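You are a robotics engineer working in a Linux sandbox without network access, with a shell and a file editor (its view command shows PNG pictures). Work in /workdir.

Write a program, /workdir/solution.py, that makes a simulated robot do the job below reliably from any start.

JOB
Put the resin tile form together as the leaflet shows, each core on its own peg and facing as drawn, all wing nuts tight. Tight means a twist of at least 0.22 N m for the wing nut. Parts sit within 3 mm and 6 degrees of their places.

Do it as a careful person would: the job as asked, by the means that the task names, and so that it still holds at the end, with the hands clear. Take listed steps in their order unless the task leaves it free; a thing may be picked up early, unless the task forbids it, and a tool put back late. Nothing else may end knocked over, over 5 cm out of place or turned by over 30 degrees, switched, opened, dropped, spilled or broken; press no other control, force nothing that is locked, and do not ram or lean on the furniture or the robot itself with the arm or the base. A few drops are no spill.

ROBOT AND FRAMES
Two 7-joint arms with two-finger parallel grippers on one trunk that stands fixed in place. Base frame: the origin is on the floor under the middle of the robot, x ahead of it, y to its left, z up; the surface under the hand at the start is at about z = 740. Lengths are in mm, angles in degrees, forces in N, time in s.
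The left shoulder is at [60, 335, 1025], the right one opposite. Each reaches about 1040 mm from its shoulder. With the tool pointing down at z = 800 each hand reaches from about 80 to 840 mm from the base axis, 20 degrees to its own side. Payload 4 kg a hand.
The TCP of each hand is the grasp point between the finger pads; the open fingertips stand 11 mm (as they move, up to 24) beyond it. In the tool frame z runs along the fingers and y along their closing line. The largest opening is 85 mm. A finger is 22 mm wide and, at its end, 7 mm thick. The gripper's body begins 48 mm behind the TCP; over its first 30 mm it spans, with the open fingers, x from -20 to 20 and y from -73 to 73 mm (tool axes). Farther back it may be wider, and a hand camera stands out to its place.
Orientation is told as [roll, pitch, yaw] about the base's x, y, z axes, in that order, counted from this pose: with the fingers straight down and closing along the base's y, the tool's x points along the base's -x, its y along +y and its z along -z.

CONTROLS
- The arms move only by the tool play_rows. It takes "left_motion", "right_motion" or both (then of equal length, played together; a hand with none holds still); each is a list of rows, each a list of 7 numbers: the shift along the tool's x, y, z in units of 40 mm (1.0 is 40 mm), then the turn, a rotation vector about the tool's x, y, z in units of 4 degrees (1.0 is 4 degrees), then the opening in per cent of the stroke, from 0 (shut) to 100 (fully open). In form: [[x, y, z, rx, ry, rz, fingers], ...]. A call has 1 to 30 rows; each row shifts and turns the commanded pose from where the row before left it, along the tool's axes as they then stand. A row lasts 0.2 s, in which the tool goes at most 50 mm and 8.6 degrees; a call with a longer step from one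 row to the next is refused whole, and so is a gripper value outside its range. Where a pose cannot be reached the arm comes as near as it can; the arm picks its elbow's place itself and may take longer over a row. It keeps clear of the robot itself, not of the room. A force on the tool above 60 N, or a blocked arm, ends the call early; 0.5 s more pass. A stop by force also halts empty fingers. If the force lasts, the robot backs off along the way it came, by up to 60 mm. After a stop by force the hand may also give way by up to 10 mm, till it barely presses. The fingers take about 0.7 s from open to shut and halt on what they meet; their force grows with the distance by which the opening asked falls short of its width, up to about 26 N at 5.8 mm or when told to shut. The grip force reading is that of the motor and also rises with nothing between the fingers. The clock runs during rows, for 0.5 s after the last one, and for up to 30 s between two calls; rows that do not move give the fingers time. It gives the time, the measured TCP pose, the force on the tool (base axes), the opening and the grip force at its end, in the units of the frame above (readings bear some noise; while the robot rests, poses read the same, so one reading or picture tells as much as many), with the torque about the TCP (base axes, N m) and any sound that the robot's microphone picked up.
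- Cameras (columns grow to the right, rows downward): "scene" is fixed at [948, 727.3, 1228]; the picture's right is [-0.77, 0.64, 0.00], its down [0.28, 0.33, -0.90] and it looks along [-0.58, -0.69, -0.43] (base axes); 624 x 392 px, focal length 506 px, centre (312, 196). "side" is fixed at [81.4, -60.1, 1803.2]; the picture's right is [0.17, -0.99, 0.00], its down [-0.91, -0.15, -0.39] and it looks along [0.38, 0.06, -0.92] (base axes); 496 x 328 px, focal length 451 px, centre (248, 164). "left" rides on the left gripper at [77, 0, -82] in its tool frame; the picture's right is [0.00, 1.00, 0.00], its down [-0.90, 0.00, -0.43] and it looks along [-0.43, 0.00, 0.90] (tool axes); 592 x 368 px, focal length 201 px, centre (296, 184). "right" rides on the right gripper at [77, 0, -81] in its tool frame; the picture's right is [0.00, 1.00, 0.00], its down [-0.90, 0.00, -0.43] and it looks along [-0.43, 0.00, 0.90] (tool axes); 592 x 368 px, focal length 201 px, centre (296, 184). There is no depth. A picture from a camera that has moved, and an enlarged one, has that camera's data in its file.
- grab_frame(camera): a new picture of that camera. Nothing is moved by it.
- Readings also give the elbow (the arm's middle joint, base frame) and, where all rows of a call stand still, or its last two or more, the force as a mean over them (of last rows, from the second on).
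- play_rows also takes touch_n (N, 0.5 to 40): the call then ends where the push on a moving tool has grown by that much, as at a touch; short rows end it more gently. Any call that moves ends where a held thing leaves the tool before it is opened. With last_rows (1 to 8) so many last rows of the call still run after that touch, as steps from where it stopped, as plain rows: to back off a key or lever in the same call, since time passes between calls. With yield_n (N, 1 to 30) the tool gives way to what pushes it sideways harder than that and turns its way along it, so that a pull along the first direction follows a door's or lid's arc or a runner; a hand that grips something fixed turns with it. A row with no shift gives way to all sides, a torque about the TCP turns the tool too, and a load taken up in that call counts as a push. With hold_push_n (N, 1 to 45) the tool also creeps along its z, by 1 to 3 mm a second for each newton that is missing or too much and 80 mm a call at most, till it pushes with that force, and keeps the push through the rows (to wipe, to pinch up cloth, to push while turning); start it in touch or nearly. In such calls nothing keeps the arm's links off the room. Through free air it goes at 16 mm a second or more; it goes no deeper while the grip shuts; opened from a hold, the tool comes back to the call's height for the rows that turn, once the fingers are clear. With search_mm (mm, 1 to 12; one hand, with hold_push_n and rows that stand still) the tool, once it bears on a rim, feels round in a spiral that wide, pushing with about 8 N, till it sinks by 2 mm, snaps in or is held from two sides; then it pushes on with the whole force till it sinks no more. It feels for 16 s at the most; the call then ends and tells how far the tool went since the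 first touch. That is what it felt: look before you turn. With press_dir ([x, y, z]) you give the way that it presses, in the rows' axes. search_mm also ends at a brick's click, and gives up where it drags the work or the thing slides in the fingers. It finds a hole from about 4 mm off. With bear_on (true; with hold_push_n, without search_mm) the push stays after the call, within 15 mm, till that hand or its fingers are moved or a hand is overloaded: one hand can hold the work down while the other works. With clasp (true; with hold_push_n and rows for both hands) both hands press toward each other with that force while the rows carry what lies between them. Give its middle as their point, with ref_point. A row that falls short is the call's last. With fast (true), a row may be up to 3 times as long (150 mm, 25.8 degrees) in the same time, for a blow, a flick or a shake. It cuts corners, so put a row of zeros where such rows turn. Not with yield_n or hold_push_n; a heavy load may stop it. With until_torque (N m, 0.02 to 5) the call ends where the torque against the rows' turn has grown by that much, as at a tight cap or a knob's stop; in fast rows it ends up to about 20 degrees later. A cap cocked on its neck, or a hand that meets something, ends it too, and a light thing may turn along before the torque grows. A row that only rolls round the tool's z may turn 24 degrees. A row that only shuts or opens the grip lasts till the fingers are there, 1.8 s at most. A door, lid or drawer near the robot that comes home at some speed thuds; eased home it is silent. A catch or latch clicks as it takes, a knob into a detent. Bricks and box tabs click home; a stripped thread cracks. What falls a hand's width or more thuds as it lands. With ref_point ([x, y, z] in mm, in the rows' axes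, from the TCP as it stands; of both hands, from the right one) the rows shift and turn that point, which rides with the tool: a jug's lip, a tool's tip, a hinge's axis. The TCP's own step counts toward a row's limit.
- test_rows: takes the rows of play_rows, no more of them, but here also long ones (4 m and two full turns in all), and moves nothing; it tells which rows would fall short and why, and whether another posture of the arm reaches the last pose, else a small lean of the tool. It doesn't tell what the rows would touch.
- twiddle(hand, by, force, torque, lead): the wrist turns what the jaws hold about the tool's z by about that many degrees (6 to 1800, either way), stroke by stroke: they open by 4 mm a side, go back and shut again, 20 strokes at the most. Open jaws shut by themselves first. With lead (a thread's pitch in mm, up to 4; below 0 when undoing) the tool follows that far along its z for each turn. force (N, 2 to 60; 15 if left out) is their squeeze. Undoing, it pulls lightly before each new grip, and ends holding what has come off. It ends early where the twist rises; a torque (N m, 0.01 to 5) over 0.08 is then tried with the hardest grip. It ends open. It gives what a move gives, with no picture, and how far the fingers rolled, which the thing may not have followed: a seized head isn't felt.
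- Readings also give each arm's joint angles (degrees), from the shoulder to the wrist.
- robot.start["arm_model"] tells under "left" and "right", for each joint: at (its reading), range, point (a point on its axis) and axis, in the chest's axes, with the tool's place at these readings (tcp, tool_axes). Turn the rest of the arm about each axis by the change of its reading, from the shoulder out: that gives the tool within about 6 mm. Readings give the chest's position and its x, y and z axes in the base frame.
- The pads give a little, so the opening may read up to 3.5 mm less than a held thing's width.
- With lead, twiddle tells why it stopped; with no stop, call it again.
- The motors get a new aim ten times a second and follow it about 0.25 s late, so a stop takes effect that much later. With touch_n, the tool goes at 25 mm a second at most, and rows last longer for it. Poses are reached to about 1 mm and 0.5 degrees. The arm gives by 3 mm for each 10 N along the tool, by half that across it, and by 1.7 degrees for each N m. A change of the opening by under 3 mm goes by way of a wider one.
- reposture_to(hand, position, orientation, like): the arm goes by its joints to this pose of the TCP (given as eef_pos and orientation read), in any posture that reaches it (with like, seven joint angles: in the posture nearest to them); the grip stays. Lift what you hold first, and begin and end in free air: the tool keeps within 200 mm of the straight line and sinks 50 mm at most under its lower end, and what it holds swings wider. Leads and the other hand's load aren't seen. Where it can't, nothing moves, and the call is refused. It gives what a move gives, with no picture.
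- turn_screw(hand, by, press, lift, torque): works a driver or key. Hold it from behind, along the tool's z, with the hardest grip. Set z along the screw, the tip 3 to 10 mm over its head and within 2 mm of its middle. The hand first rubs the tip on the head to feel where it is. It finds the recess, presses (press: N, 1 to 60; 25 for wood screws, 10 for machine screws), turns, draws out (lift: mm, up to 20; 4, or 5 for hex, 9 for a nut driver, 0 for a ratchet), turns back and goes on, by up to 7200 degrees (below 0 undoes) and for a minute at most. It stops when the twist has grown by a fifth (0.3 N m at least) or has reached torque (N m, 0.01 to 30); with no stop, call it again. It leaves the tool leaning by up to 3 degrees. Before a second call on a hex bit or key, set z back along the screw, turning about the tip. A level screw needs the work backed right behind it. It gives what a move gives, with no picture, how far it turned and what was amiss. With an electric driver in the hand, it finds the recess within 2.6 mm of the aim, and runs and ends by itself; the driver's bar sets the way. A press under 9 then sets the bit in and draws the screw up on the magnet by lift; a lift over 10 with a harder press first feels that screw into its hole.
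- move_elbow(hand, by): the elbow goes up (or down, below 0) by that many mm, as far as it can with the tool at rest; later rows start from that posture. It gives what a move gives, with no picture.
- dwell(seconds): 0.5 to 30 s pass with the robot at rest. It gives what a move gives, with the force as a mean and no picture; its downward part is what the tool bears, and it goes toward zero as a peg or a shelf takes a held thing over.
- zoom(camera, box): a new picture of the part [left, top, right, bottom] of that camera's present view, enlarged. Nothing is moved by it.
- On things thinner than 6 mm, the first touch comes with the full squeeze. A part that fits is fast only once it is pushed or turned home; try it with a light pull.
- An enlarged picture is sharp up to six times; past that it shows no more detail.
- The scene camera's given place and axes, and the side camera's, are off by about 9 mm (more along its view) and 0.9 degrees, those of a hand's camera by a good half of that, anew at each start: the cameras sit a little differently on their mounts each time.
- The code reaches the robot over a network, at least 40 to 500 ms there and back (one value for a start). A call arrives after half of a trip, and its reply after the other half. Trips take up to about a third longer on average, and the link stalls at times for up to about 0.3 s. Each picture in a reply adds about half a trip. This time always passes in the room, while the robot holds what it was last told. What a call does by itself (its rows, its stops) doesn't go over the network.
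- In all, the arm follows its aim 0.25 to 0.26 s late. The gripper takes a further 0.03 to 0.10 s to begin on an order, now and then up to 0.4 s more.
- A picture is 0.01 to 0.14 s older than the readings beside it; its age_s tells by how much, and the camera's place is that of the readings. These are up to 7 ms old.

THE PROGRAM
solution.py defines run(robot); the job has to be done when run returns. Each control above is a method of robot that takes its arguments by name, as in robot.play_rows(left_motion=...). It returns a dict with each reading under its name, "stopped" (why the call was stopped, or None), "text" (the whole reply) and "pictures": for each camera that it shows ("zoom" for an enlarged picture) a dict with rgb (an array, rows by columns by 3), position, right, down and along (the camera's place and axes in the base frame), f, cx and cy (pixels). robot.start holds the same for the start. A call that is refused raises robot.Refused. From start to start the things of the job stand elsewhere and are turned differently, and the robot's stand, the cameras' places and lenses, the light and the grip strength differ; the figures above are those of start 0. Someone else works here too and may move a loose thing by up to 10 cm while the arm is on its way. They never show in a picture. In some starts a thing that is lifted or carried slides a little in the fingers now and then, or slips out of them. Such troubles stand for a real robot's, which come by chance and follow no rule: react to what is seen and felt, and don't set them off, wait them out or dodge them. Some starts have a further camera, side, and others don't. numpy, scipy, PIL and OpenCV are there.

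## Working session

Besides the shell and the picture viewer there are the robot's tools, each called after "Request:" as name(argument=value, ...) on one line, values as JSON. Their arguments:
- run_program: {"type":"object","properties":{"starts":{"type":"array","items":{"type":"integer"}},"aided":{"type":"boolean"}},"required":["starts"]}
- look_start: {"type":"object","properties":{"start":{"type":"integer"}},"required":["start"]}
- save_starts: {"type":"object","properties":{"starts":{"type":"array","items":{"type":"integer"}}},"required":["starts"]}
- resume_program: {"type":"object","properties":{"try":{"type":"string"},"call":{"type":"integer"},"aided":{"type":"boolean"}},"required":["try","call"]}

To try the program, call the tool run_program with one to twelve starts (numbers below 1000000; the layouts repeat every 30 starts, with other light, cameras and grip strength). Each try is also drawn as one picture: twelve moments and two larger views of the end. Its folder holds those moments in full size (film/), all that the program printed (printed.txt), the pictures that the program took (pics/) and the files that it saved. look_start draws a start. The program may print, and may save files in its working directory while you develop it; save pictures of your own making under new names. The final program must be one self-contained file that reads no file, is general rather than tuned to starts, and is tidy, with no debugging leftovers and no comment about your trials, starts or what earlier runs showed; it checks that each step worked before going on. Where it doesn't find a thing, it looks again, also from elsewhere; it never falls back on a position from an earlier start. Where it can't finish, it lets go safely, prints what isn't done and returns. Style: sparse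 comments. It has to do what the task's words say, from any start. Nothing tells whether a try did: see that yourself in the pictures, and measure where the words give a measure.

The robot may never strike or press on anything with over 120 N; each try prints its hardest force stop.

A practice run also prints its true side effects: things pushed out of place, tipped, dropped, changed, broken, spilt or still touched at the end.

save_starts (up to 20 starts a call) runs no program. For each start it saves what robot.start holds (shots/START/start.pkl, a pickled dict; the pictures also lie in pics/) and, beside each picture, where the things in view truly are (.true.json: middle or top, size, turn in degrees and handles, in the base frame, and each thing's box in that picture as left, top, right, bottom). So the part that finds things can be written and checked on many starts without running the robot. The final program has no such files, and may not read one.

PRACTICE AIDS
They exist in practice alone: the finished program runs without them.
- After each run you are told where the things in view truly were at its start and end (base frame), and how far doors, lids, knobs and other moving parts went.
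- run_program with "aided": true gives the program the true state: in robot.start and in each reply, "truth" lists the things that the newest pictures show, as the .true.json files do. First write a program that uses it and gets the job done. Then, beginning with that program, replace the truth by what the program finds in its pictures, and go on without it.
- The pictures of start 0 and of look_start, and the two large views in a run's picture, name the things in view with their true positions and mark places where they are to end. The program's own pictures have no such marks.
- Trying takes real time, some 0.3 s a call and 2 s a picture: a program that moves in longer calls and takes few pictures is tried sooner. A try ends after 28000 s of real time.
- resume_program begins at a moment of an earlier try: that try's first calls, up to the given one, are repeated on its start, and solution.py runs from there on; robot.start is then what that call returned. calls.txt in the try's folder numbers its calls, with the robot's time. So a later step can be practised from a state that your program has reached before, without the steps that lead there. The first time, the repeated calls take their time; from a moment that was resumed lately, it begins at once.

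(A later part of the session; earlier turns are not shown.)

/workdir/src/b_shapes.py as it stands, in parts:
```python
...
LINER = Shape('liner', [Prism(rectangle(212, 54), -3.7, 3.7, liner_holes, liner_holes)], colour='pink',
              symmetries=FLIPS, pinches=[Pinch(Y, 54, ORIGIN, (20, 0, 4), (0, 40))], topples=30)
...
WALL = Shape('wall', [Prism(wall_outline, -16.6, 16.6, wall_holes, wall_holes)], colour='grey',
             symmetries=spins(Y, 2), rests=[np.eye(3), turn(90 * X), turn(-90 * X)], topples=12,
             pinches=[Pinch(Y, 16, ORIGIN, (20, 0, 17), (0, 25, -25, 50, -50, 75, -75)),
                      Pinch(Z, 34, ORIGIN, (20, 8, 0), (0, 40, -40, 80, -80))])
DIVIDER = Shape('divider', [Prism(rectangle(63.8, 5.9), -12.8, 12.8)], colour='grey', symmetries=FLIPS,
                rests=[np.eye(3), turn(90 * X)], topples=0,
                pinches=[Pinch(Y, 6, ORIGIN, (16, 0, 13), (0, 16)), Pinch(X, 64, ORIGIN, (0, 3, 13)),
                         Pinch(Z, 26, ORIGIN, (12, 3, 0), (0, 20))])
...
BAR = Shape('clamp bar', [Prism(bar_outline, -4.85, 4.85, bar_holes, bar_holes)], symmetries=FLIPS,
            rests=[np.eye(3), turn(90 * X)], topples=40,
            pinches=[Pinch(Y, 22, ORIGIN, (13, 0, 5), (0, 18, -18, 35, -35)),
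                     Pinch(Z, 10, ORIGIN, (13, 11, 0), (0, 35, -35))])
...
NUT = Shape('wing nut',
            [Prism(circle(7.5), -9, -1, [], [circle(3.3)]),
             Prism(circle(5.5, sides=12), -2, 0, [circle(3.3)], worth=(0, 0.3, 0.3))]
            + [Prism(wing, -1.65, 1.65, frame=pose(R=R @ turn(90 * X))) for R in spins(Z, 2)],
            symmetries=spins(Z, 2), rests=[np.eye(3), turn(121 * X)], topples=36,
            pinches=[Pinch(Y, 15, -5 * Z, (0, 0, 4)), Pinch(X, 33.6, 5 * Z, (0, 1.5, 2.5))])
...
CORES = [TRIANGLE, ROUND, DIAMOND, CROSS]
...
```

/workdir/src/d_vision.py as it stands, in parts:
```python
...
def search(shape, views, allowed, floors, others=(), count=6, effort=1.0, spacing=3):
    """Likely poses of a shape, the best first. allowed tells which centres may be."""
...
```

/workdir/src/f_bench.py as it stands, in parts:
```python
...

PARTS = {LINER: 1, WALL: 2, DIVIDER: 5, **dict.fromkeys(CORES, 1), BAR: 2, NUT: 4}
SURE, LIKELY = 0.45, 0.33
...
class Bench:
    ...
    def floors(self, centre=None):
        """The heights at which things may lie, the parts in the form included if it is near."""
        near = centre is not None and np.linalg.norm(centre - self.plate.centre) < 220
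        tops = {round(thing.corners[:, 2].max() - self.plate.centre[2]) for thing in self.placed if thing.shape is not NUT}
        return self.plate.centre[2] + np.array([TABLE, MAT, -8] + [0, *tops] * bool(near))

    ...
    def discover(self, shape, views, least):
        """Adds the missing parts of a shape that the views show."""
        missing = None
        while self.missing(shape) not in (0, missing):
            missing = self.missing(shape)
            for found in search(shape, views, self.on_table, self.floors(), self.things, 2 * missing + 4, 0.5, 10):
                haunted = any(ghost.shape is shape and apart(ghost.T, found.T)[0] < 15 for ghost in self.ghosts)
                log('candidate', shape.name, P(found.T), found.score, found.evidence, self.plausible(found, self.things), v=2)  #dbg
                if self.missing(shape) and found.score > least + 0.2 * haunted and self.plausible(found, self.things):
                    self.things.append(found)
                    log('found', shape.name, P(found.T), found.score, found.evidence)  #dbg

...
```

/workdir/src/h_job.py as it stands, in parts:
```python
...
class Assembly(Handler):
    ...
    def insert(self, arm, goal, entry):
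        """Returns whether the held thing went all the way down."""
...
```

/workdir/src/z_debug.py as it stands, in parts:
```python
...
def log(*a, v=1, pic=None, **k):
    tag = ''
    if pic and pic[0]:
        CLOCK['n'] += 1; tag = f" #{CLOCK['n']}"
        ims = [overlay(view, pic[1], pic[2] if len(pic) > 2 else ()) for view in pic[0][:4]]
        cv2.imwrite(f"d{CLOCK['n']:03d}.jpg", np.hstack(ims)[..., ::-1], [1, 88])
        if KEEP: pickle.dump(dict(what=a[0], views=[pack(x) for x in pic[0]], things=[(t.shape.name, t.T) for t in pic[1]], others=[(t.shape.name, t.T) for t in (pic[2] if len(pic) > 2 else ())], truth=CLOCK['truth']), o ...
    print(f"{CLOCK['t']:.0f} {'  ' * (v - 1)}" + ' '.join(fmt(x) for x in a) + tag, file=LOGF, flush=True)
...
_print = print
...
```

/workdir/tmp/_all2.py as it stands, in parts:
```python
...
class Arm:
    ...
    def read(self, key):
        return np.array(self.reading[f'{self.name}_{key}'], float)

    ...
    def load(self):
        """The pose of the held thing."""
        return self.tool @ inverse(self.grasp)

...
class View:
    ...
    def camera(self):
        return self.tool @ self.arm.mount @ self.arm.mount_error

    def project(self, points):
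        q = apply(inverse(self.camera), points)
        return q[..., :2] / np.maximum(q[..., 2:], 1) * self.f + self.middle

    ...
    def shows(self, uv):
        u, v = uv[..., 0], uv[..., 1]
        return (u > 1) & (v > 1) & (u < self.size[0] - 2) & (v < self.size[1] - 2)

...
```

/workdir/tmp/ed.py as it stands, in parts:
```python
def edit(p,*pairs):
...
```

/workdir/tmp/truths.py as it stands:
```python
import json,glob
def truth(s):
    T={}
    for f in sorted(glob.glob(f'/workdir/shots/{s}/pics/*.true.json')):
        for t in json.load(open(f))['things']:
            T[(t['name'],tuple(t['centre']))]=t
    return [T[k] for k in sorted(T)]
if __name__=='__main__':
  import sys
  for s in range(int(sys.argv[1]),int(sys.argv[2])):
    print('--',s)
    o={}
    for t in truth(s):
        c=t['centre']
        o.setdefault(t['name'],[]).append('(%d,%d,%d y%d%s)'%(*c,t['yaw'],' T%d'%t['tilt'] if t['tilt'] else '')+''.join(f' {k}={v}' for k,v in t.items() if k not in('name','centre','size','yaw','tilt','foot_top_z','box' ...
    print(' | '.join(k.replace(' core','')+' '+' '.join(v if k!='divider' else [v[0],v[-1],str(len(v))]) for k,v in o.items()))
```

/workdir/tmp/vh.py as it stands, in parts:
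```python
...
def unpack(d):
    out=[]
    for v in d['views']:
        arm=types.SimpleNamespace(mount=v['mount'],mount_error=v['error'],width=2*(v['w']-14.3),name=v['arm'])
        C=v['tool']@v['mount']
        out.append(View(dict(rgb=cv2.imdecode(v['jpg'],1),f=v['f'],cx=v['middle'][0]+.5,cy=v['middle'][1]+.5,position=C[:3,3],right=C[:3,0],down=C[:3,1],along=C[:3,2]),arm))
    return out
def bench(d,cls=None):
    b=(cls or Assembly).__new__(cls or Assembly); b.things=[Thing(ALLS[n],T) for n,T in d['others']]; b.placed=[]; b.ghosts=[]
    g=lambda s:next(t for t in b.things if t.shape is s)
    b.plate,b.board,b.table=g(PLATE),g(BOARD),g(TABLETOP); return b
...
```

```bash
cd /workdir; cat > tmp/lg.sh <<'E'
#!/bin/bash
# usage: lg.sh run_dir from to [width]
awk -v a=$2 -v b=$3 '$1>=a && $1<=b' runs/$1/log.txt | grep -vE "elbow|resync|   travel|candidate|settle|  unreach| slow |stroke [0-9]|force on the tool changed|torque grew" | cut -c1-${4:-170}
E
chmod +x tmp/lg.sh; for s in 28 19 8 29; do echo "== $s"; grep -E " found " runs/014_start$s/log.txt | grep -E "clamp bar|divider" | cut -c1-100; grep -E "NOT located|  locate (clamp|divider)" runs/014_start$s/log.txt | cut -c1-150; done; python tmp/truths.py 2>/dev/null | head -5
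```

```text
== 28
143 found divider [637.4 -380.5 768.5]^[-3.2 -0.2]-179.9 0.85 215.23
143 found divider [637.3 -337.5 771.2]^[2.8 8.6]-179.5 0.72 176.77
143 found divider [637.3 -422.5 768.4]^[-3.2 0.2]180.0 0.73 161.41
143 found divider [637.3 -254.3 768.9]^[-2.1 0.0]-179.9 0.84 147.02
143 found divider [347.6 -201.3 759.7]^[-11.8 6.6]-89.3 0.50 116.92
143 found clamp bar [427.9 426.3 747.6]^[4.5 -13.9]126.5 0.89 458.79
143 found clamp bar [628.3 -71.6 785.7]^[-0.8 99.9]89.1 0.51 144.62
343   locate clamp bar 14 (0.27/-19 0.24/-31 0.16/-55 0.09/-123)
343   locate clamp bar 14 (0.34/23 0.27/-19 0.24/-31 0.16/-55 0.16/-69 0.09/-123 0.09/-123)
343 NOT located clamp bar 14 0.34 #15
353   locate clamp bar 115 (0.74/182 0.75/171 0.67/169 0.74/161 0.66/154 0.00/-146)
362   locate clamp bar 14 (0.33/13 0.32/11 0.31/3 0.27/-12 0.18/-51 0.01/-112)
362   locate clamp bar 14 (0.33/13 0.32/11 0.32/11 0.33/11 0.32/9 0.31/3 0.27/-12 0.18/-51 0.18/-52 0.16/-56 0.01/-112 0.01/-112)
362 NOT located clamp bar 14 0.33 #17
== 19
124 found divider [585.9 -233.4 767.5]^[-8.5 2.3]-1.3 0.68 152.48
124 found divider [586.1 -148.3 768.4]^[-5.1 -0.3]0.0 0.77 136.68
124 found divider [586.4 -190.0 766.2]^[-0.5 -2.2]0.7 0.67 130.57
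124 found divider [586.2 -106.5 768.4]^[-6.2 0.0]-0.1 0.76 129.43
124 found divider [586.5 -275.1 768.0]^[-7.2 -0.9]0.2 0.62 107.37
124 found clamp bar [370.9 552.2 750.1]^[-9.5 -4.1]-30.1 0.60 357.14
124 found clamp bar [294.9 -521.8 752.5]^[-0.4 -82.6]-78.4 0.57 56.52
259   locate clamp bar 14 (0.23/-50)
259   locate clamp bar 14 (0.41/85 0.23/-50 0.23/-50)
259 NOT located clamp bar 14 0.41 #11
267   locate clamp bar 115 (0.40/59)
267   locate clamp bar 115 (0.40/59 0.40/59 0.39/50)
280   locate clamp bar 14 (0.24/-30)
280   locate clamp bar 14 (0.24/-30 0.24/-30 0.24/-30)
280 NOT located clamp bar 14 0.24 #13
349 NOT located wing nut 14 0.28 #19
== 8
123 found divider [638.6 -322.4 766.7]^[4.9 0.2]0.2 0.76 238.89
123 found divider [638.5 -280.6 766.7]^[3.8 0.2]0.3 0.70 211.16
123 found divider [638.5 -238.8 766.8]^[3.0 0.1]0.2 0.64 189.05
123 found divider [638.7 -196.7 766.7]^[4.1 -0.4]0.2 0.62 116.47
123 found divider [351.0 142.1 769.9]^[-42.8 5.7]93.3 0.57 107.53
123 found clamp bar [536.2 454.9 759.7]^[0.1 0.3]-113.0 0.69 733.55
123 found clamp bar [438.3 514.1 744.6]^[3.6 -0.9]-15.0 0.80 541.96
162   locate divider 14 (0.09/-68)
162   locate divider 14 (0.09/-67 0.09/-68 0.09/-68)
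162 NOT located divider 14 0.09 #4
175   locate divider 115 (0.36/26 0.35/23 0.36/22 0.35/20 0.33/12 0.31/3)
175   locate divider 115 (0.39/32 0.38/30 0.36/26 0.35/23 0.36/22 0.35/21 0.35/20 0.33/12 0.33/12 0.31/3 0.31/3 0.29/-6)
188   locate divider 14 (0.25/-21)
188   locate divider 14 (0.25/-21 0.25/-21 0.24/-23)
188 NOT located divider 14 0.25 #6
== 29
130 found divider [772.4 403.0 754.7]^[20.0 -48.3]-77.0 0.47 157.60
130 found divider [686.7 -272.0 771.7]^[-3.0 7.1]0.4 0.61 145.89
130 found divider [687.2 -146.6 768.8]^[-7.0 0.4]-0.1 0.64 144.69
130 found divider [687.3 -231.6 768.0]^[-12.0 -0.4]179.6 0.62 132.85
130 found divider [687.7 -188.8 768.3]^[-8.1 0.5]180.0 0.64 128.03
130 found clamp bar [522.4 489.4 759.6]^[4.9 -0.0]-180.0 0.53 392.52
130 found clamp bar [764.1 418.8 755.4]^[0.9 21.3]-72.4 0.52 248.34
172   locate divider 14 (0.34/9 0.34/6 0.32/4 0.31/2 0.27/-7 0.15/-33)
172   locate divider 14 (0.38/14 0.34/9 0.34/7 0.34/6 0.32/4 0.31/2 0.30/1 0.29/-2 0.27/-7 0.23/-25 0.15/-33 0.15/-33)
172 NOT located divider 14 0.38 #4
180   locate divider 115 (0.10/-47)
180   locate divider 115 (0.10/-41 0.10/-47 0.10/-47)
180 NOT located divider 115 0.10 #5
192   locate clamp bar 14 (0.81/373 0.81/373 0.81/373 0.81/372 0.68/245 0.48/134)
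208   locate clamp bar 14 (0.82/383 0.82/382 0.82/382 0.82/382 0.67/268)
250   locate clamp bar 14 (0.92/384 0.92/384 0.91/384 0.20/-64)
265   locate clamp bar 14 (0.74/343 0.74/342 0.74/342 0.47/124)
```

```bash
cd /workdir; cat src/d_vision.py
```

```text
# ---------------------------------------------------------------- seeing

BINS = 12
COLOURS = {'red': (3, 14, 0.3, 1), 'green': (120, 22, 0.33, 1), 'yellow': (48, 15, 0.4, 1),
           'blue': (217, 25, 0.25, 1), 'pink': (335, 35, 0.03, 0.6), 'grey': (0, 180, 0, 0.27)}
LOOSE = np.diag([0.05, 0.05, 0.05, 0.005, 0.005, 0.005])
LEVEL = np.diag([0.05, 0.05, 20, 200, 200, 0.005])
FLAT = np.diag([0.05, 0.05, 1e5, 1e6, 1e6, 0.005])
random = np.random.default_rng(0)


class View:
    def __init__(self, picture, arm):
        self.rgb, self.f, self.arm = picture['rgb'], float(picture['f']), arm
        self.middle = np.array([picture['cx'], picture['cy']]) - 0.5
        self.size = np.array(self.rgb.shape[1::-1])
        self.tool = camera_pose(picture) @ inverse(arm.mount)
        self.fingers = Thing(fingers(round(arm.width)), self.tool)
        self.known = np.zeros(len(self.edges[0]), np.float32)

    @property
    def camera(self):
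        return self.tool @ self.arm.mount @ self.arm.mount_error

    def project(self, points):
        q = apply(inverse(self.camera), points)
        return q[..., :2] / np.maximum(q[..., 2:], 1) * self.f + self.middle

    def rays(self, uv):
        uv = (np.asarray(uv, float) - self.middle) / self.f
        return np.concatenate([uv, np.ones_like(uv[..., :1])], -1) @ self.camera[:3, :3].T

    def on_level(self, uv, z):
        rays, eye = self.rays(uv), self.camera[:3, 3]
        return eye + rays * ((z - eye[2]) / np.minimum(rays[..., 2], -1e-3))[..., None]

    def shows(self, uv):
        u, v = uv[..., 0], uv[..., 1]
        return (u > 1) & (v > 1) & (u < self.size[0] - 2) & (v < self.size[1] - 2)

    def covers(self, poses, edges):
        """Which of the poses may bring some of the edges into the picture."""
        q = apply(inverse(self.camera), poses[:, :3, 3])
        margin = self.f * np.linalg.norm(edges[:, 0], axis=1).max() / np.maximum(q[:, 2:], 1)
        return np.flatnonzero((np.abs(self.project(poses[:, :3, 3]) - self.size / 2) < self.size / 2 + margin).all(1))

    def pixel(self, uv):
        return tuple(np.clip(uv[..., k] + 0.5, 0, int(self.size[k]) - 1).astype(int) for k in (1, 0))

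    def edges(self):
        """Edge points: places, directions, strengths, and for each pixel and direction the nearest one."""
        lab = cv2.cvtColor(self.rgb.astype(np.float32) / 255, cv2.COLOR_RGB2Lab)
        lab = cv2.GaussianBlur(lab, (0, 0), 0.9 + self.f / 2500)
        gx, gy = (cv2.Scharr(lab, cv2.CV_32F, *order) / 32 for order in ((1, 0), (0, 1)))
        xx, yy, xy = ((a * b).sum(2) for a, b in ((gx, gx), (gy, gy), (gx, gy)))
        slope = np.sqrt((xx + yy + np.hypot(xx - yy, 2 * xy)) / 2)
        across = np.arctan2(2 * xy, xx - yy) / 2
        floor = max(2.5 * np.median(slope), 0.7)
        v, u = np.nonzero(slope > floor)
        normal = np.array([np.sin(across[v, u]), np.cos(across[v, u])])
        here = slope[v, u]
        back, on, *aside = (ndimage.map_coordinates(slope, [v, u] + k * normal, order=1, mode='nearest')
                            for k in (-1, 1, -4, 4, -6, 6))
        crest = (here > back) & (here >= on) & (np.minimum(*aside[:2]) < 0.6 * here) & (np.max(aside, 0) < 4 * here)
        offset = (back - on) / np.minimum(back + on - 2 * here, -1e-6) / 2
        places = ([v, u] + offset * normal)[::-1].T[crest]
        v, u = v[crest], u[crest]
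        directions = across[v, u] + np.pi / 2
        nearest = np.zeros((BINS, *slope.shape), np.uint16)
        for k in range(BINS):
            chosen = np.flatnonzero(np.abs(np.cos(directions - k * np.pi / BINS)) > np.cos(1.1 * np.pi / BINS))
            if len(chosen):
                blank = np.ones(slope.shape, np.uint8)
                blank[v[chosen], u[chosen]] = 0
                labels = cv2.distanceTransformWithLabels(blank, cv2.DIST_L2, 5, labelType=cv2.DIST_LABEL_PIXEL)[1]
                nearest[k] = 1 + chosen[labels - 1]
        strengths = np.minimum(here[crest] / (3 * floor), 1)
        return (np.vstack([[-1e4, -1e4], places]).astype(np.float32), np.append(0, directions),
                np.append(0, strengths).astype(np.float32), nearest)

    def hsv(self):
        return cv2.cvtColor(cv2.GaussianBlur(self.rgb.astype(np.float32) / 255, (0, 0), 1), cv2.COLOR_RGB2HSV)

    def coloured(self, colour, uv):
        hue, saturation, value = np.moveaxis(self.hsv[self.pixel(uv)], -1, 0)
        middle, spread, least, most = COLOURS[colour]
        return (np.abs(wrap(hue - middle)) <= spread) & (saturation >= least) & (saturation <= most)

    def discount(self, things):
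        """Marks the edge points that known things account for."""
        masks = np.zeros((BINS, *self.rgb.shape[:2]), np.uint8)
        for thing in (self.fingers, *things):
            shape = thing.shape
            if thing is self.fingers or shape is LEAFLET:
                for solid, mask in itertools.product(shape.solids, masks):
                    cv2.fillConvexPoly(mask, cv2.convexHull(self.project(apply(thing.T, solid.corners)).astype(np.int32)), 1)
            elif len(self.covers(thing.T[None], shape.edges)):
                match = self.match(shape.edges, thing.T[None])
                point, tangent = shape.edges[match.weight[0] > 0, :2].transpose(1, 0, 2)
                ends = self.project(apply(thing.T, point[:, None] + tangent[:, None] * [[-0.5], [0.5]] * shape.spacing))
                bins = np.arctan2(*(ends[:, 1] - ends[:, 0]).T[::-1]) * BINS / np.pi
                width = 2 + int(2.5 * self.f / max(np.median(match.place[2]), 100))
                for k, mask in enumerate(masks):
                    cv2.polylines(mask, ends[np.abs((bins - k + BINS / 2) % BINS - BINS / 2) < 1.2].astype(np.int32), False, 1, width)
        places, directions = self.edges[:2]
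        self.known = masks[(np.rint(directions * BINS / np.pi).astype(int) % BINS, *self.pixel(places))].astype(np.float32)

    def match(self, edges, poses):
        """For each pose and edge sample: place and image normal (camera axes), miss, weight, strength."""
        local = inverse(self.camera) @ poses
        R, p = local[:, :3, :3].astype(np.float32), local[:, :3, 3:].astype(np.float32)
        point, tangent, first, second, worth = edges.astype(np.float32).transpose(1, 2, 0)
        q, t = (R @ point + p).transpose(1, 0, 2), (R @ tangent).transpose(1, 0, 2)
        eye = -(p.transpose(0, 2, 1) @ R)[:, 0]
        a, b = (eye @ n > (n * point).sum(0) for n in (first, second))
        depth = np.maximum(q[2], 1)
        x, y = q[0] / depth, q[1] / depth
        dx, dy = t[0] - x * t[2], t[1] - y * t[2]
        length = np.hypot(dx, dy) + 1e-6
        uv = np.stack([x, y], -1) * self.f + self.middle.astype(np.float32)
        weight = np.where(a, np.where(b, worth[0], worth[1]), b * worth[2]) * length
        places, _, strengths, nearest = self.edges
        k = nearest[(np.rint(np.arctan2(dy, dx) * BINS / np.pi).astype(int) % BINS, *self.pixel(uv))]
        gap = places[k] - uv
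        nx, ny = -dy / length, dx / length
        across = gap[..., 0] * nx + gap[..., 1] * ny
        miss = np.hypot(across, np.maximum(np.abs(gap[..., 0] * ny - gap[..., 1] * nx) - 1, 0))
        scale = depth / self.f
        return Match(q, np.stack([nx, ny, -nx * x - ny * y]), across * scale, miss * scale, scale,
                     weight * self.shows(uv), weight, strengths[k], self.known[k])


class Match(collections.namedtuple('Match', 'place normal across miss scale weight whole strength known')):
    def credit(self, slack):
        return self.strength * np.exp(-0.5 * self.miss ** 2 / (float(slack) ** 2 + (0.7 * self.scale) ** 2))

    def equations(self, slack, camera, pivots):
        """Least-squares terms for a shift and a turn about the pivots, in base axes."""
        normal = np.moveaxis(self.normal, 0, -1) @ camera[:3, :3].T
        lever = apply(camera, np.moveaxis(self.place, 0, -1)) - pivots[:, None]
        rows = np.concatenate([normal, np.radians(np.cross(lever, normal))], -1)
        weighted = (rows * (self.weight * self.credit(slack) * (1 - 0.75 * self.known))[..., None]).transpose(0, 2, 1)
        return weighted @ rows, (weighted @ self.across[..., None])[..., 0]


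def hidden(points, eye, things):
    covered = np.zeros(len(points), bool)
    for thing in things:
        local = inverse(thing.T)
        start, end = apply(local, points), apply(local, eye)
        for solid in thing.shape.solids:
            depth = start @ solid.planes[:, :3].T + solid.planes[:, 3] + 0.4
            rate = (end - start) @ solid.planes[:, :3].T + 1e-9
            enter = np.where(rate < 0, -depth / rate, 0).max(1, initial=0)
            covered |= enter < np.where(rate > 0, -depth / rate, 1).min(1, initial=1)
    return covered


def moved(poses, steps):
    result = poses.copy()
    result[:, :3, :3] = turn(steps[:, 3:]) @ poses[:, :3, :3]
    result[:, :3, 3] += steps[:, :3]
    return result


def align(poses, sights, slacks, stiffness):
    """Pulls poses onto the edges in the views. sights pairs each view with the model edges to use."""
    total = np.zeros((len(poses), 6))
    for slack in slacks:
        A, b = np.tile(stiffness, (len(poses), 1, 1)), -total @ stiffness
        for view, edges in sights:
            k = view.covers(poses, edges)
            terms = view.match(edges, poses[k]).equations(slack, view.camera, poses[k, :3, 3])
            A[k] += terms[0]
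            b[k] += terms[1]
        step = np.linalg.solve(A, b[..., None])[..., 0]
        poses, total = moved(poses, step), total + step
    return poses


def rate(shape, poses, sights, slack):
    """For each pose: the share of its edges and colour that the views bear out, and the sum of the evidence.

    Edges that known things account for tell nothing, and lengthwise edges alone are not enough.
    """
    (found, expected, whole), (tinted, seen) = np.zeros((3, len(poses), 2)), np.zeros((2, len(poses)))
    inside = (poses[:, :3, :3] @ shape.inside.T + poses[:, :3, 3:]).transpose(0, 2, 1)
    for view, edges in sights:
        k = view.covers(poses, edges)
        if not len(k):
            continue
        match, groups = view.match(edges, poses[k]), (np.abs(edges[:, 1, :1]) < [2, 0.95]).astype(np.float32)
        credit = match.weight * match.credit(slack)
        found[k] += credit * (1 - match.known) @ groups
        expected[k] += (match.weight - credit * match.known) @ groups
        whole[k] = np.maximum(whole[k], match.whole @ groups)
        if shape.colour:
            uv = view.project(inside[k])
            tinted[k] += (view.coloured(shape.colour, uv) & view.shows(uv)).sum(1)
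            seen[k] += view.shows(uv).sum(1)
    expected = np.maximum(expected, 0.6 * whole + 0.1)
    score = (found / expected + [0, 0.15]).min(1)
    score *= np.minimum(0.3 + tinted / np.maximum(seen, 1), 1) if shape.colour else 1
    return score, (score - 0.3) * expected[:, 0]


def in_sight(shape, T, views, others=()):
    points, sights = apply(T, shape.edges[:, 0]), []
    for view in views:
        framed = np.flatnonzero(view.shows(view.project(points)))
        if len(framed):
            edges = shape.edges.copy()
            blockers = [Thing(shape, T), view.fingers, *others]
            edges[framed[hidden(points[framed], view.camera[:3, 3], blockers)], 4] = 0
            sights.append((view, edges))
    return sights


def fit(shape, T, views, others=(), slacks=(2, 1), stiffness=LOOSE):
    """Refines a pose that is roughly right."""
    for stage in (np.repeat(slacks, 3), (0.6, 0.5, 0.4, 0.3, 0.3, 0.3)):
        sights = in_sight(shape, T, views, others)
        if not sights:
            return Thing(shape, T)
        T = align(T[None], sights, stage, stiffness)[0]
    score, evidence = rate(shape, T[None], sights, 0.5)
    return Thing(shape, T, score[0], evidence[0])


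def guesses(shape, view, allowed, count, floors):
    """Poses that lay a random edge of the shape onto a random edge point of the view."""
    places, directions, strengths, _ = view.edges
    along = np.column_stack([np.cos(directions), np.sin(directions)])
    spots = view.on_level(places, np.mean(floors))
    chance = strengths * (1 - 0.95 * view.known) * allowed(spots, shape.radius + 10).astype(float)
    if not chance.any():
        return []
    if shape.colour:
        aside = 3 * along[:, ::-1] * [1, -1]
        chance *= 0.05 + (view.coloured(shape.colour, places + aside) | view.coloured(shape.colour, places - aside))
    k = random.choice(len(places), count, p=chance / chance.sum())
    R = np.array(shape.rests)[random.integers(len(shape.rests), size=count)]
    tilt = random.normal(size=(count, 3)) * [1, min(1, 15 / shape.radius), 0]
    R = turn(tilt * random.choice([0, 20], (count, 1))) @ R
    sample = shape.sketch[random.integers(len(shape.sketch), size=(count, 4))]
    ahead = np.abs(np.einsum('hj,hkj->hk', R[:, 2], sample[:, :, 1])) - 0.3 * np.einsum('hj,hkj->hk', R[:, 2], sample[:, :, 2])
    point, tangent = np.einsum('hij,hkj->khi', R, sample[np.arange(count), ahead.argmin(1), :2])
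    height = random.choice(floors, count) - (R[:, 2] @ shape.corners.T).min(1) + point[:, 2]
    spot = view.on_level(places[k], height)
    way = view.on_level(places[k] + along[k], height) - spot
    yaw = np.degrees(np.arctan2(way[:, 1], way[:, 0]) - np.arctan2(tangent[:, 1], tangent[:, 0]))
    spin = turn(np.outer(yaw + random.choice([0, 180], count), Z))
    poses = np.tile(np.eye(4), (count, 1, 1))
    poses[:, :3, :3], poses[:, :3, 3] = spin @ R, spot - np.einsum('hij,hj->hi', spin, point)
    return poses[allowed(poses[:, :3, 3])]


def distinct(shape, poses, scores, count, spacing):
    """The best poses that differ from each other."""
    marks = np.vstack([0.6 * np.diag(shape.bounds[1]), np.ones(3)])
    twins = pose(R=shape.symmetries) @ marks
    corners, scores, chosen = poses @ marks, scores.copy(), []
    while len(chosen) < count and scores.max() > 0:
        chosen.append(scores.argmax())
        near = np.flatnonzero(np.linalg.norm(poses[:, :3, 3] - poses[chosen[-1], :3, 3], axis=1) < spacing)
        gaps = np.linalg.norm(corners[near, None] - poses[chosen[-1]] @ twins, axis=2).max(2).min(1)
        scores[near[gaps < spacing]] = 0
    return poses[chosen]


def likeliest(shape, poses, sights, slack, count):
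    scores = [rate(shape, poses[first:first + 400], sights, slack)[0] for first in range(0, len(poses), 400)]
    return poses[np.argsort(-np.concatenate(scores))[:count]]


def search(shape, views, allowed, floors, others=(), count=6, effort=1.0, spacing=3):
    """Likely poses of a shape, the best first. allowed tells which centres may be."""
    sights, seeds, found = [(view, shape.sketch) for view in views], [], []
    coarse = 1.5 + shape.radius / 50
    for view in views:
        view.discount(others)
    for sight in sights:
        poses = guesses(shape, sight[0], allowed, int(8000 * effort), floors)
        if len(poses):
            poses = likeliest(shape, poses, [(sight[0], shape.sketch[::4])], coarse, len(poses) // 8 + 100)
            poses = likeliest(shape, poses, [sight], coarse, 200)
            seeds.append(distinct(shape, poses, rate(shape, poses, sights, coarse)[0], 20 + 40 // len(views), 3))
    if seeds:
        poses = align(np.concatenate(seeds), sights, coarse * np.array([2, 2, 1.5, 1]), 4 * LOOSE)
        poses = align(likeliest(shape, poses, sights, coarse / 2, 150), sights, coarse * np.array([1, 0.7, 0.5, 0.4]), 4 * LOOSE)
        scores = rate(shape, poses, sights, 0.8)[0] * allowed(poses[:, :3, 3])
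        found = [fit(shape, T, views, others, (1,)) for T in distinct(shape, poses, scores, count, spacing)]
    return sorted(found, key=lambda thing: -thing.evidence)


def calibrate(sightings, arms):
    """Finds the plate's pose and how the cameras sit on the hands from several views of the plate."""
    local, weights = [], []
    for view, T in sightings:
        match = view.match(in_sight(PLATE, T, [view])[0][1], T[None])
        weights.append(np.linalg.cholesky(match.equations(0.5, view.camera, T[None, :3, 3])[0][0] + LOOSE).T)
        local.append(inverse(view.camera) @ T)
    first = sightings[0][1]
    start = np.append(first[:3, 3], np.degrees(np.arctan2(first[1, 0], first[0, 0])))

    def misfit(values):
        plate, errors = pose(values[:3], turn(values[3] * Z)), values[4:].reshape(-1, 6)
        for arm, error in zip(arms, errors):
            arm.mount_error = pose(error[:3], turn(error[3:]))
        terms = [(errors / [6, 6, 6, 0.6, 0.6, 0.6]).ravel()]
        for (view, _), seen, weight in zip(sightings, local, weights):
            T = view.camera @ seen
            terms.append(weight @ np.append(T[:3, 3] - plate[:3, 3], turn_vector(T[:3, :3] @ plate[:3, :3].T)))
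        return np.concatenate(terms)

    values = least_squares(misfit, np.append(start, np.zeros(6 * len(arms))), loss='soft_l1', f_scale=3).x
    misfit(values)
    return pose(values[:3], turn(values[3] * Z))


def fit_leaflet(view, plate):
    """The leaflet leans on its stand somewhere behind the plate and faces it."""
    grid = np.array(list(itertools.product(range(200, 400, 8), range(-160, 161, 8), range(-120, -59, 3))))
    poses = plate @ pose(grid * [1, 1, 0] + 105 * Z, turn(grid[:, 2:] * Z) @ LEAFLET.rests[0])
    sights = [(view, LEAFLET.sketch)]
    poses = align(likeliest(LEAFLET, poses, sights, 3, 200), sights, (3, 2.5, 2, 2, 1.5, 1, 1, 1), LEVEL)
    return fit(LEAFLET, poses[rate(LEAFLET, poses, sights, 0.8)[1].argmax()], [view], (), (1,), LEVEL)


def read_plan(view, leaflet):
    """Where the leaflet's plan puts each core and how it is turned, in the form's frame."""
    cell = np.array(list(itertools.product(np.arange(-19, 19.1, 0.5), np.arange(-19, 19.1, 0.5), [0])))
    radius, goals = np.linalg.norm(cell, axis=1), {}
    lab = cv2.cvtColor(view.rgb.astype(np.float32) / 255, cv2.COLOR_RGB2Lab)
    for peg in PEGS:
        uv = view.project(apply(leaflet, PLAN + PLAN_SCALE * (cell + peg * Y) @ turn(90 * Z).T))
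        colours = lab[view.pixel(uv)]
        inner, outer = (np.linalg.norm(colours - np.median(colours[ring], 0), axis=1) for ring in (radius < 5, radius > 18))
        drawn = (inner < outer) & (radius < 18)
        core = max(CORES, key=lambda core: view.coloured(core.colour, uv[radius < 5]).sum())
        if not view.shows(uv).all() or not 0.15 < drawn.mean() < 0.6:
            continue

        def likeness(yaw):
            points = (cell - cell[drawn].mean(0)) @ turn(yaw * Z)
            return (drawn == np.any([solid.depth(points) < 0 for solid in core.solids], 0)).mean()
        yaw = max(range(0, 360, 90 if core.keys > 1 else 45), key=likeness)
        log(core.name, yaw, np.array([likeness(a) for a in range(0, 360, 90 if core.keys > 1 else 45)][:4]), v=2)  #dbg
        if likeness(yaw) > 0.9:
            goals[core] = pose([0, peg, 28], turn(yaw * Z))
    return goals
```

```bash
cd /workdir; for s in 28 8 29; do echo "== $s"; grep -E "candidate divider" runs/014_start$s/log.txt | cut -c24-100 | head -20; done;  grep -E "candidate clamp" runs/014_start28/log.txt | cut -c24-100 | head -12; cat tmp/v3.py; sed -n 1,60p tmp/vh.py
```

```text
== 28
 [637.4 -380.5 768.5]^[-3.2 -0.2]-179.9 0.85 215.23 True
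 [637.3 -337.5 771.2]^[2.8 8.6]-179.5 0.72 176.77 True
 [637.3 -422.5 768.4]^[-3.2 0.2]180.0 0.73 161.41 True
 [637.3 -254.3 768.9]^[-2.1 0.0]-179.9 0.84 147.02 True
 [637.2 -381.3 762.2]^[-3.8 -17.5]1.1 0.62 127.38 False
 [349.3 -205.2 773.9]^[-8.8 6.6]-89.4 0.52 124.79 False
 [347.6 -201.3 759.7]^[-11.8 6.6]-89.3 0.50 116.92 True
 [637.2 -296.0 768.8]^[-1.1 1.0]179.8 0.81 114.78 True
 [417.2 440.2 747.5]v[-10 28]132 0.64 109.05 True
 [438.1 412.3 749.4]^[34.3 -41.4]-53.8 0.52 103.24 True
 [349.0 -174.2 771.4]^[7.3 6.8]-90.4 0.49 102.49 True
 [417.3 439.4 751.0]^[36.4 -39.2]-54.7 0.55 100.08 True
 [652.9 -381.1 768.7]^[-6.3 -0.8]0.4 0.53 87.04 True
 [710.2 -182.5 744.7]^[32.2 -5.0]-88.2 0.41 34.94 False
== 8
 [638.6 -322.4 766.7]^[4.9 0.2]0.2 0.76 238.89 True
 [638.5 -280.6 766.7]^[3.8 0.2]0.3 0.70 211.16 True
 [638.5 -238.8 766.8]^[3.0 0.1]0.2 0.64 189.05 True
 [638.7 -196.7 766.7]^[4.1 -0.4]0.2 0.62 116.47 True
 [351.0 142.1 769.9]^[-42.8 5.7]93.3 0.57 107.53 True
 [638.5 -281.4 765.0]^[-0.8 -9.8]179.6 0.50 103.11 False
 [639.0 -154.6 770.8]^[0.8 0.1]-179.8 0.67 85.67 True
 [349.6 139.3 760.3]^[-53.3 4.9]-85.8 0.52 63.59 True
 [710.0 -44.2 765.1]^[4.2 -5.8]89.9 0.43 55.77 True
 [705.1 -74.1 745.5]^[29.5 -2.4]-88.3 0.47 48.52 False
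 [349.1 148.4 756.2]^[-47.5 5.3]93.7 0.46 48.31 True
 [710.1 26.9 760.9]^[-57.2 -3.6]87.9 0.43 40.26 True
 [704.6 -3.6 758.4]^[-13.9 -4.4]89.9 0.42 39.39 True
 [358.7 636.7 785.1]^[-10.1 8.0]91.6 0.43 18.06 False
== 29
 [772.4 403.0 754.7]^[20.0 -48.3]-77.0 0.47 157.60 True
 [686.7 -272.0 771.7]^[-3.0 7.1]0.4 0.61 145.89 True
 [687.2 -146.6 768.8]^[-7.0 0.4]-0.1 0.64 144.69 True
 [687.3 -231.6 768.0]^[-12.0 -0.4]179.6 0.62 132.85 True
 [687.7 -188.8 768.3]^[-8.1 0.5]180.0 0.64 128.03 True
 [689.4 -229.6 776.7]^[-8.1 30.5]177.1 0.50 94.21 False
 [748.2 429.3 770.0]^[2.1 -5.1]-74.2 0.42 92.01 True
 [685.1 -102.2 772.8]^[5.3 12.1]-179.3 0.52 81.88 True
 [687.4 -100.8 763.3]^[6.2 -20.1]-1.5 0.54 79.25 False
 [400.5 -274.0 781.5]^[-8.2 8.0]-89.2 0.45 55.98 False
 [684.8 -104.7 755.6]^[14.2 39.0]180.0 0.43 32.28 False
 [398.1 -268.2 763.7]^[9.5 8.1]-90.3 0.36 22.93 True
 [512.1 472.5 778.8]^[14.5 -1.3]-179.4 0.32 15.85 False
 [403.7 622.7 767.3]^[17.5 3.7]88.9 0.34 12.31 True
ar [427.9 426.3 747.6]^[4.5 -13.9]126.5 0.89 458.79 True
ar [628.3 -71.6 785.7]^[-0.8 99.9]89.1 0.51 144.62 True
ar [626.2 -20.6 773.2]^[0.2 -82.5]-98.5 0.50 130.79 True
ar [627.1 -34.5 779.3]^[0.4 -82.0]-91.1 0.47 104.17 True
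ar [627.1 -50.1 779.3]^[0.4 -82.0]-92.2 0.45 86.06 True
ar [345.4 -266.0 756.3]^[0.3 -83.2]-135.9 0.52 78.09 False
ar [626.4 -78.7 773.6]^[-0.4 100.0]79.1 0.41 68.96 True
ar [343.9 -131.0 746.8]^[-0.3 -82.5]-56.4 0.29 -5.71 False
exec(open('/workdir/tmp/vh.py').read())
for f in sys.argv[1:]:
    d=pickle.load(open('/workdir/runs/'+f,'rb')); V=unpack(d); b=bench(d); t0=time.time()
    if len(b.things)<=4:
        b.board.T=b.table.T=fit(BOARD,b.board.T,V,[b.plate],(4,2,1),FLAT).T
        lf=[t for t in b.things if t.shape is LEAFLET][0]; lf.T=fit(LEAFLET,lf.T,V,(),(4,2,1),LEVEL).T
    n=len(b.things)
    for shape in PARTS: b.discover(shape,V,0.3)
    _print(f,round(time.time()-t0),' '.join(f"{t.shape.name[:3]}{t.score*100:.0f}/{t.evidence:.0f}"+(f"!{off(t,d['truth']):.0f}" if off(t,d['truth'])>4.5 else '') for t in b.things[n:]))
"""offline vision harness on saved debug pickles"""
import sys,os,pickle,types,time,glob
os.chdir('/tmp')
src=''.join(open(f).read() for f in sorted(glob.glob('/workdir/src/[a-z]_*.py')))
open('/workdir/tmp/_all3.py','w').write(src)
exec(compile(src,'/workdir/tmp/_all3.py','exec'))
ALLS={s.name:s for s in [*PARTS,PLATE,BOARD,LEAFLET,TABLETOP]}
def unpack(d):
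    out=[]
    for v in d['views']:
        arm=types.SimpleNamespace(mount=v['mount'],mount_error=v['error'],width=2*(v['w']-14.3),name=v['arm'])
        C=v['tool']@v['mount']
        out.append(View(dict(rgb=cv2.imdecode(v['jpg'],1),f=v['f'],cx=v['middle'][0]+.5,cy=v['middle'][1]+.5,position=C[:3,3],right=C[:3,0],down=C[:3,1],along=C[:3,2]),arm))
    return out
def bench(d,cls=None):
    b=(cls or Assembly).__new__(cls or Assembly); b.things=[Thing(ALLS[n],T) for n,T in d['others']]; b.placed=[]; b.ghosts=[]
    g=lambda s:next(t for t in b.things if t.shape is s)
    b.plate,b.board,b.table=g(PLATE),g(BOARD),g(TABLETOP); return b
def off(t,truth):
    ts=[x for x in truth if NAMES.get(x['name']) is t.shape]
    return min([np.linalg.norm(x['centre']-t.centre) for x in ts],default=999)
def show(views,things,others=(),out='/workdir/tmp/v.jpg',sc=.7,cols=2):
    ims=[cv2.resize(overlay(v,things,others),None,fx=sc,fy=sc) for v in views]
    while len(ims)%cols: ims.append(ims[0]*0)
    cv2.imwrite(out,np.vstack([np.hstack(ims[i:i+cols]) for i in range(0,len(ims),cols)])[...,::-1])
```

```bash
cd /workdir; python -c "
from PIL import Image
ims=[Image.open(f'runs/014_start28/d{n:03d}.jpg') for n in (15,16)]
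w=max(i.width for i in ims); o=Image.new('RGB',(w,sum(i.height for i in ims)))
y=0
for i in ims: o.paste(i,(0,y)); y+=i.height
o.thumbnail((1200,900)); o.save('tmp/a.jpg')"
```

```text
(no output)
```

View /workdir/tmp/a.jpg

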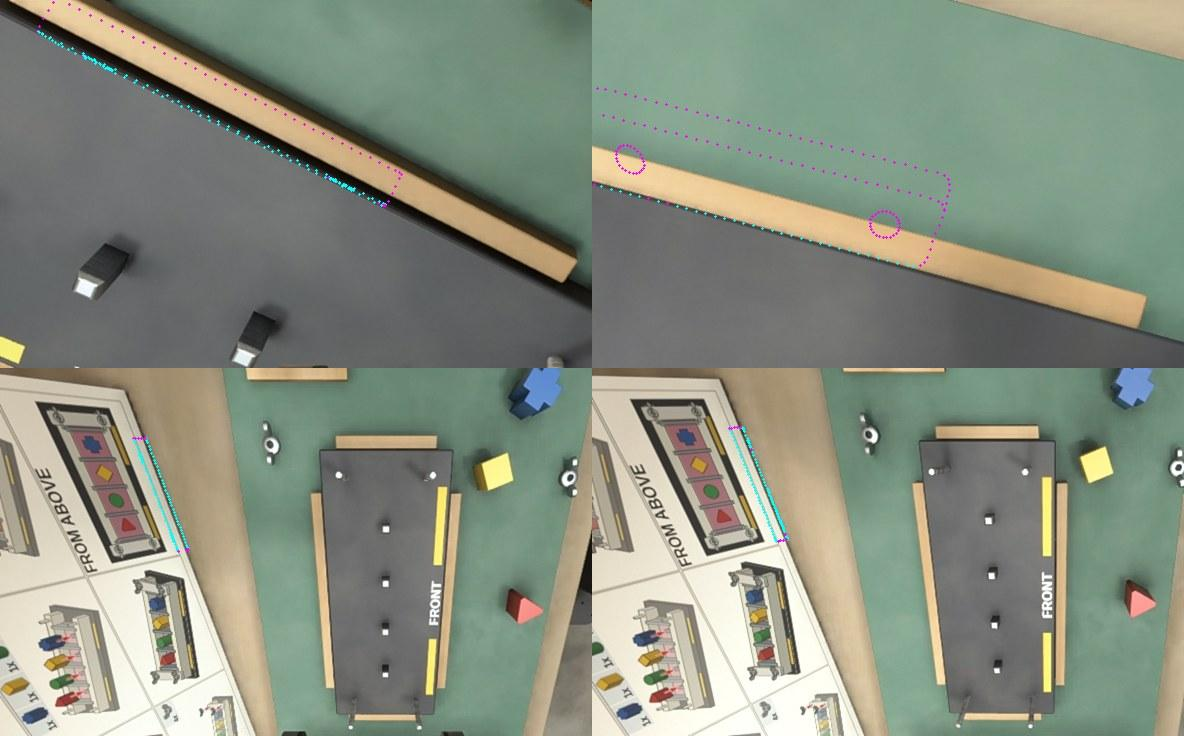

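```bash
cd /workdir; cat > tmp/v4.py <<'E'
exec(open('/workdir/tmp/vh.py').read())
d=pickle.load(open(glob.glob('/workdir/runs/014_start28/scan*.pkl')[0],'rb')); V=unpack(d); b=bench(d)
c=np.array([621,381,760.])
ims=[]
for v in V:
    uv=v.project(c[None])[0]
    if v.shows(uv):
        r=int(80*v.f/np.linalg.norm(v.camera[:3,3]-c)); u,w=uv.astype(int)
        p=np.pad(v.rgb,((r,r),(r,r),(0,0)))[w:w+2*r,u:u+2*r]; ims.append(cv2.resize(p,(240,240),interpolation=cv2.INTER_CUBIC))
cv2.imwrite('/workdir/tmp/a.jpg',np.hstack(ims[:5])[...,::-1]); _print(len(ims),[t for t in d['truth'] if 'bar' in t['name']])
E
python tmp/v4.py
```

```text
5 [{'name': 'clamp bar', 'centre': [428.0, 425.0, 745.0], 'size': [22.0, 100.0, 10.0], 'yaw': -143.0, 'tilt': 0, 'foot_top_z': [740.0, 750.0]}, {'name': 'clamp bar', 'centre': [621.0, 381.0, 751.0], 'size': [22.0, 100.0, 10.0], 'yaw': 89.0, 'tilt': 46, 'foot_top_z': [740.0, 763.0]}]
```

View /workdir/tmp/a.jpg

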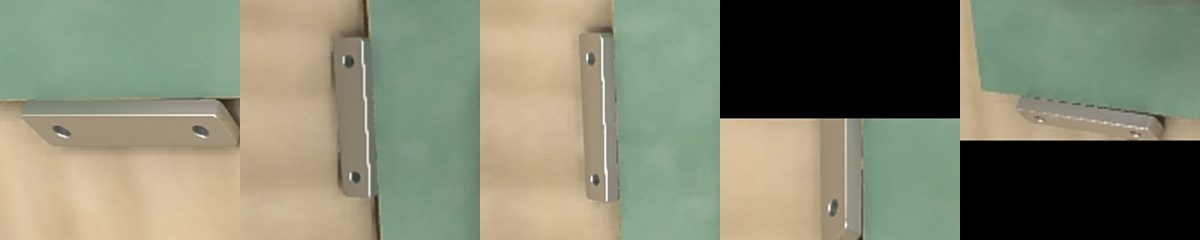

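```bash
cd /workdir; python - <<'E'
import sys; sys.path.insert(0,'/workdir/tmp'); from ed import edit
edit('d_vision.py',("random.choice([0, 20], (count, 1))","random.choice([0, 0, 15, 40], (count, 1))"))
edit('f_bench.py',("PARTS = {LINER: 1, WALL: 2, DIVIDER: 5, **dict.fromkeys(CORES, 1), BAR: 2, NUT: 4}","PARTS = {LINER: 1, WALL: 2, **dict.fromkeys(CORES, 1), BAR: 2, DIVIDER: 5, NUT: 4}"),
("""            for found in search(shape, views, self.on_table, self.floors(), self.things, 2 * missing + 4, 0.5, 10):
""","""            candidates = search(shape, views, self.on_table, self.floors(), self.things, 2 * missing + 4, 0.5, 10)
            for found in sorted(candidates, key=lambda found: -found.evidence * found.score ** 2):
"""))
E
sed -i 's/b.discover(shape,V,0.3)/b.discover(shape,V,LIKELY)/' tmp/v3.py
cd runs; ls 014_start*/scan*.pkl | tr '\n' ' '; (OMP_NUM_THREADS=1 python ../tmp/v3.py $(ls 014_start{28,8,19}/scan*.pkl) > /workdir/tmp/o1.txt 2>&1 &); sleep 2; OMP_NUM_THREADS=1 python ../tmp/v3.py $(ls 014_start{29,5,15}/scan*.pkl); sleep 15; cat /workdir/tmp/o1.txt
```

```text
014_start10/scan003.pkl 014_start11/scan003.pkl 014_start12/scan003.pkl 014_start15/scan003.pkl 014_start19/scan003.pkl 014_start2/scan003.pkl 014_start22/scan003.pkl 014_start28/scan003.pkl 014_start29/scan003.pkl 014_start4/scan003.pkl 014_start5/scan003.pkl 014_start8/scan003.pkl 014_start15/scan003.pkl 68 lin62/908 wal73/1398 wal69/1522 red70/517 gre69/203 yel77/256 blu70/402 cla81/750 cla54/244 div82/322 div79/294 div80/276 div76/255 div77/238 win50/239!53 win52/161!275 win45/157 win38/62
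014_start29/scan003.pkl 64 lin43/369 wal50/920 wal51/771 red73/182 gre76/277 yel54/221 blu60/337 cla53/392 cla53/361!11 div73/121 div63/141 div61/146 div62/134 div63/124 win40/94 win44/59 win35/62!55 win33/29!133
014_start5/scan003.pkl 65 lin50/549 wal81/2083 wal79/1817 red85/279 gre48/76 yel82/222 blu77/303 cla74/933 cla78/753 div83/394 div84/387 div81/326 div85/298 div82/289 win51/223 win43/68!263 win37/50 win62/201!160
014_start19/scan003.pkl 66 lin44/593 wal60/1310 wal54/902 red84/298 gre54/87 yel70/194 blu75/247 cla69/286!508 cla60/357 div80/145 div75/128 div68/152 div66/127 div62/107 win68/145!127 win51/155 win48/154 win46/143!175
014_start28/scan003.pkl 65 lin67/1082 wal78/2397 wal67/1924 red87/264 gre86/221 yel80/381 blu80/578 cla89/459 cla62/162!687 div85/215 div75/185 div84/147 div73/161 div82/118 win55/234!186 win53/154 win51/126 win49/101!264
014_start8/scan003.pkl 58 lin63/1098 wal74/1496 wal66/1302 red70/85 gre78/176 yel77/298 blu72/178 cla69/734 cla80/542 div76/239 div70/211 div64/189 div62/116 div67/86 win49/118 win39/93!157 win44/73 win37/56!194
```

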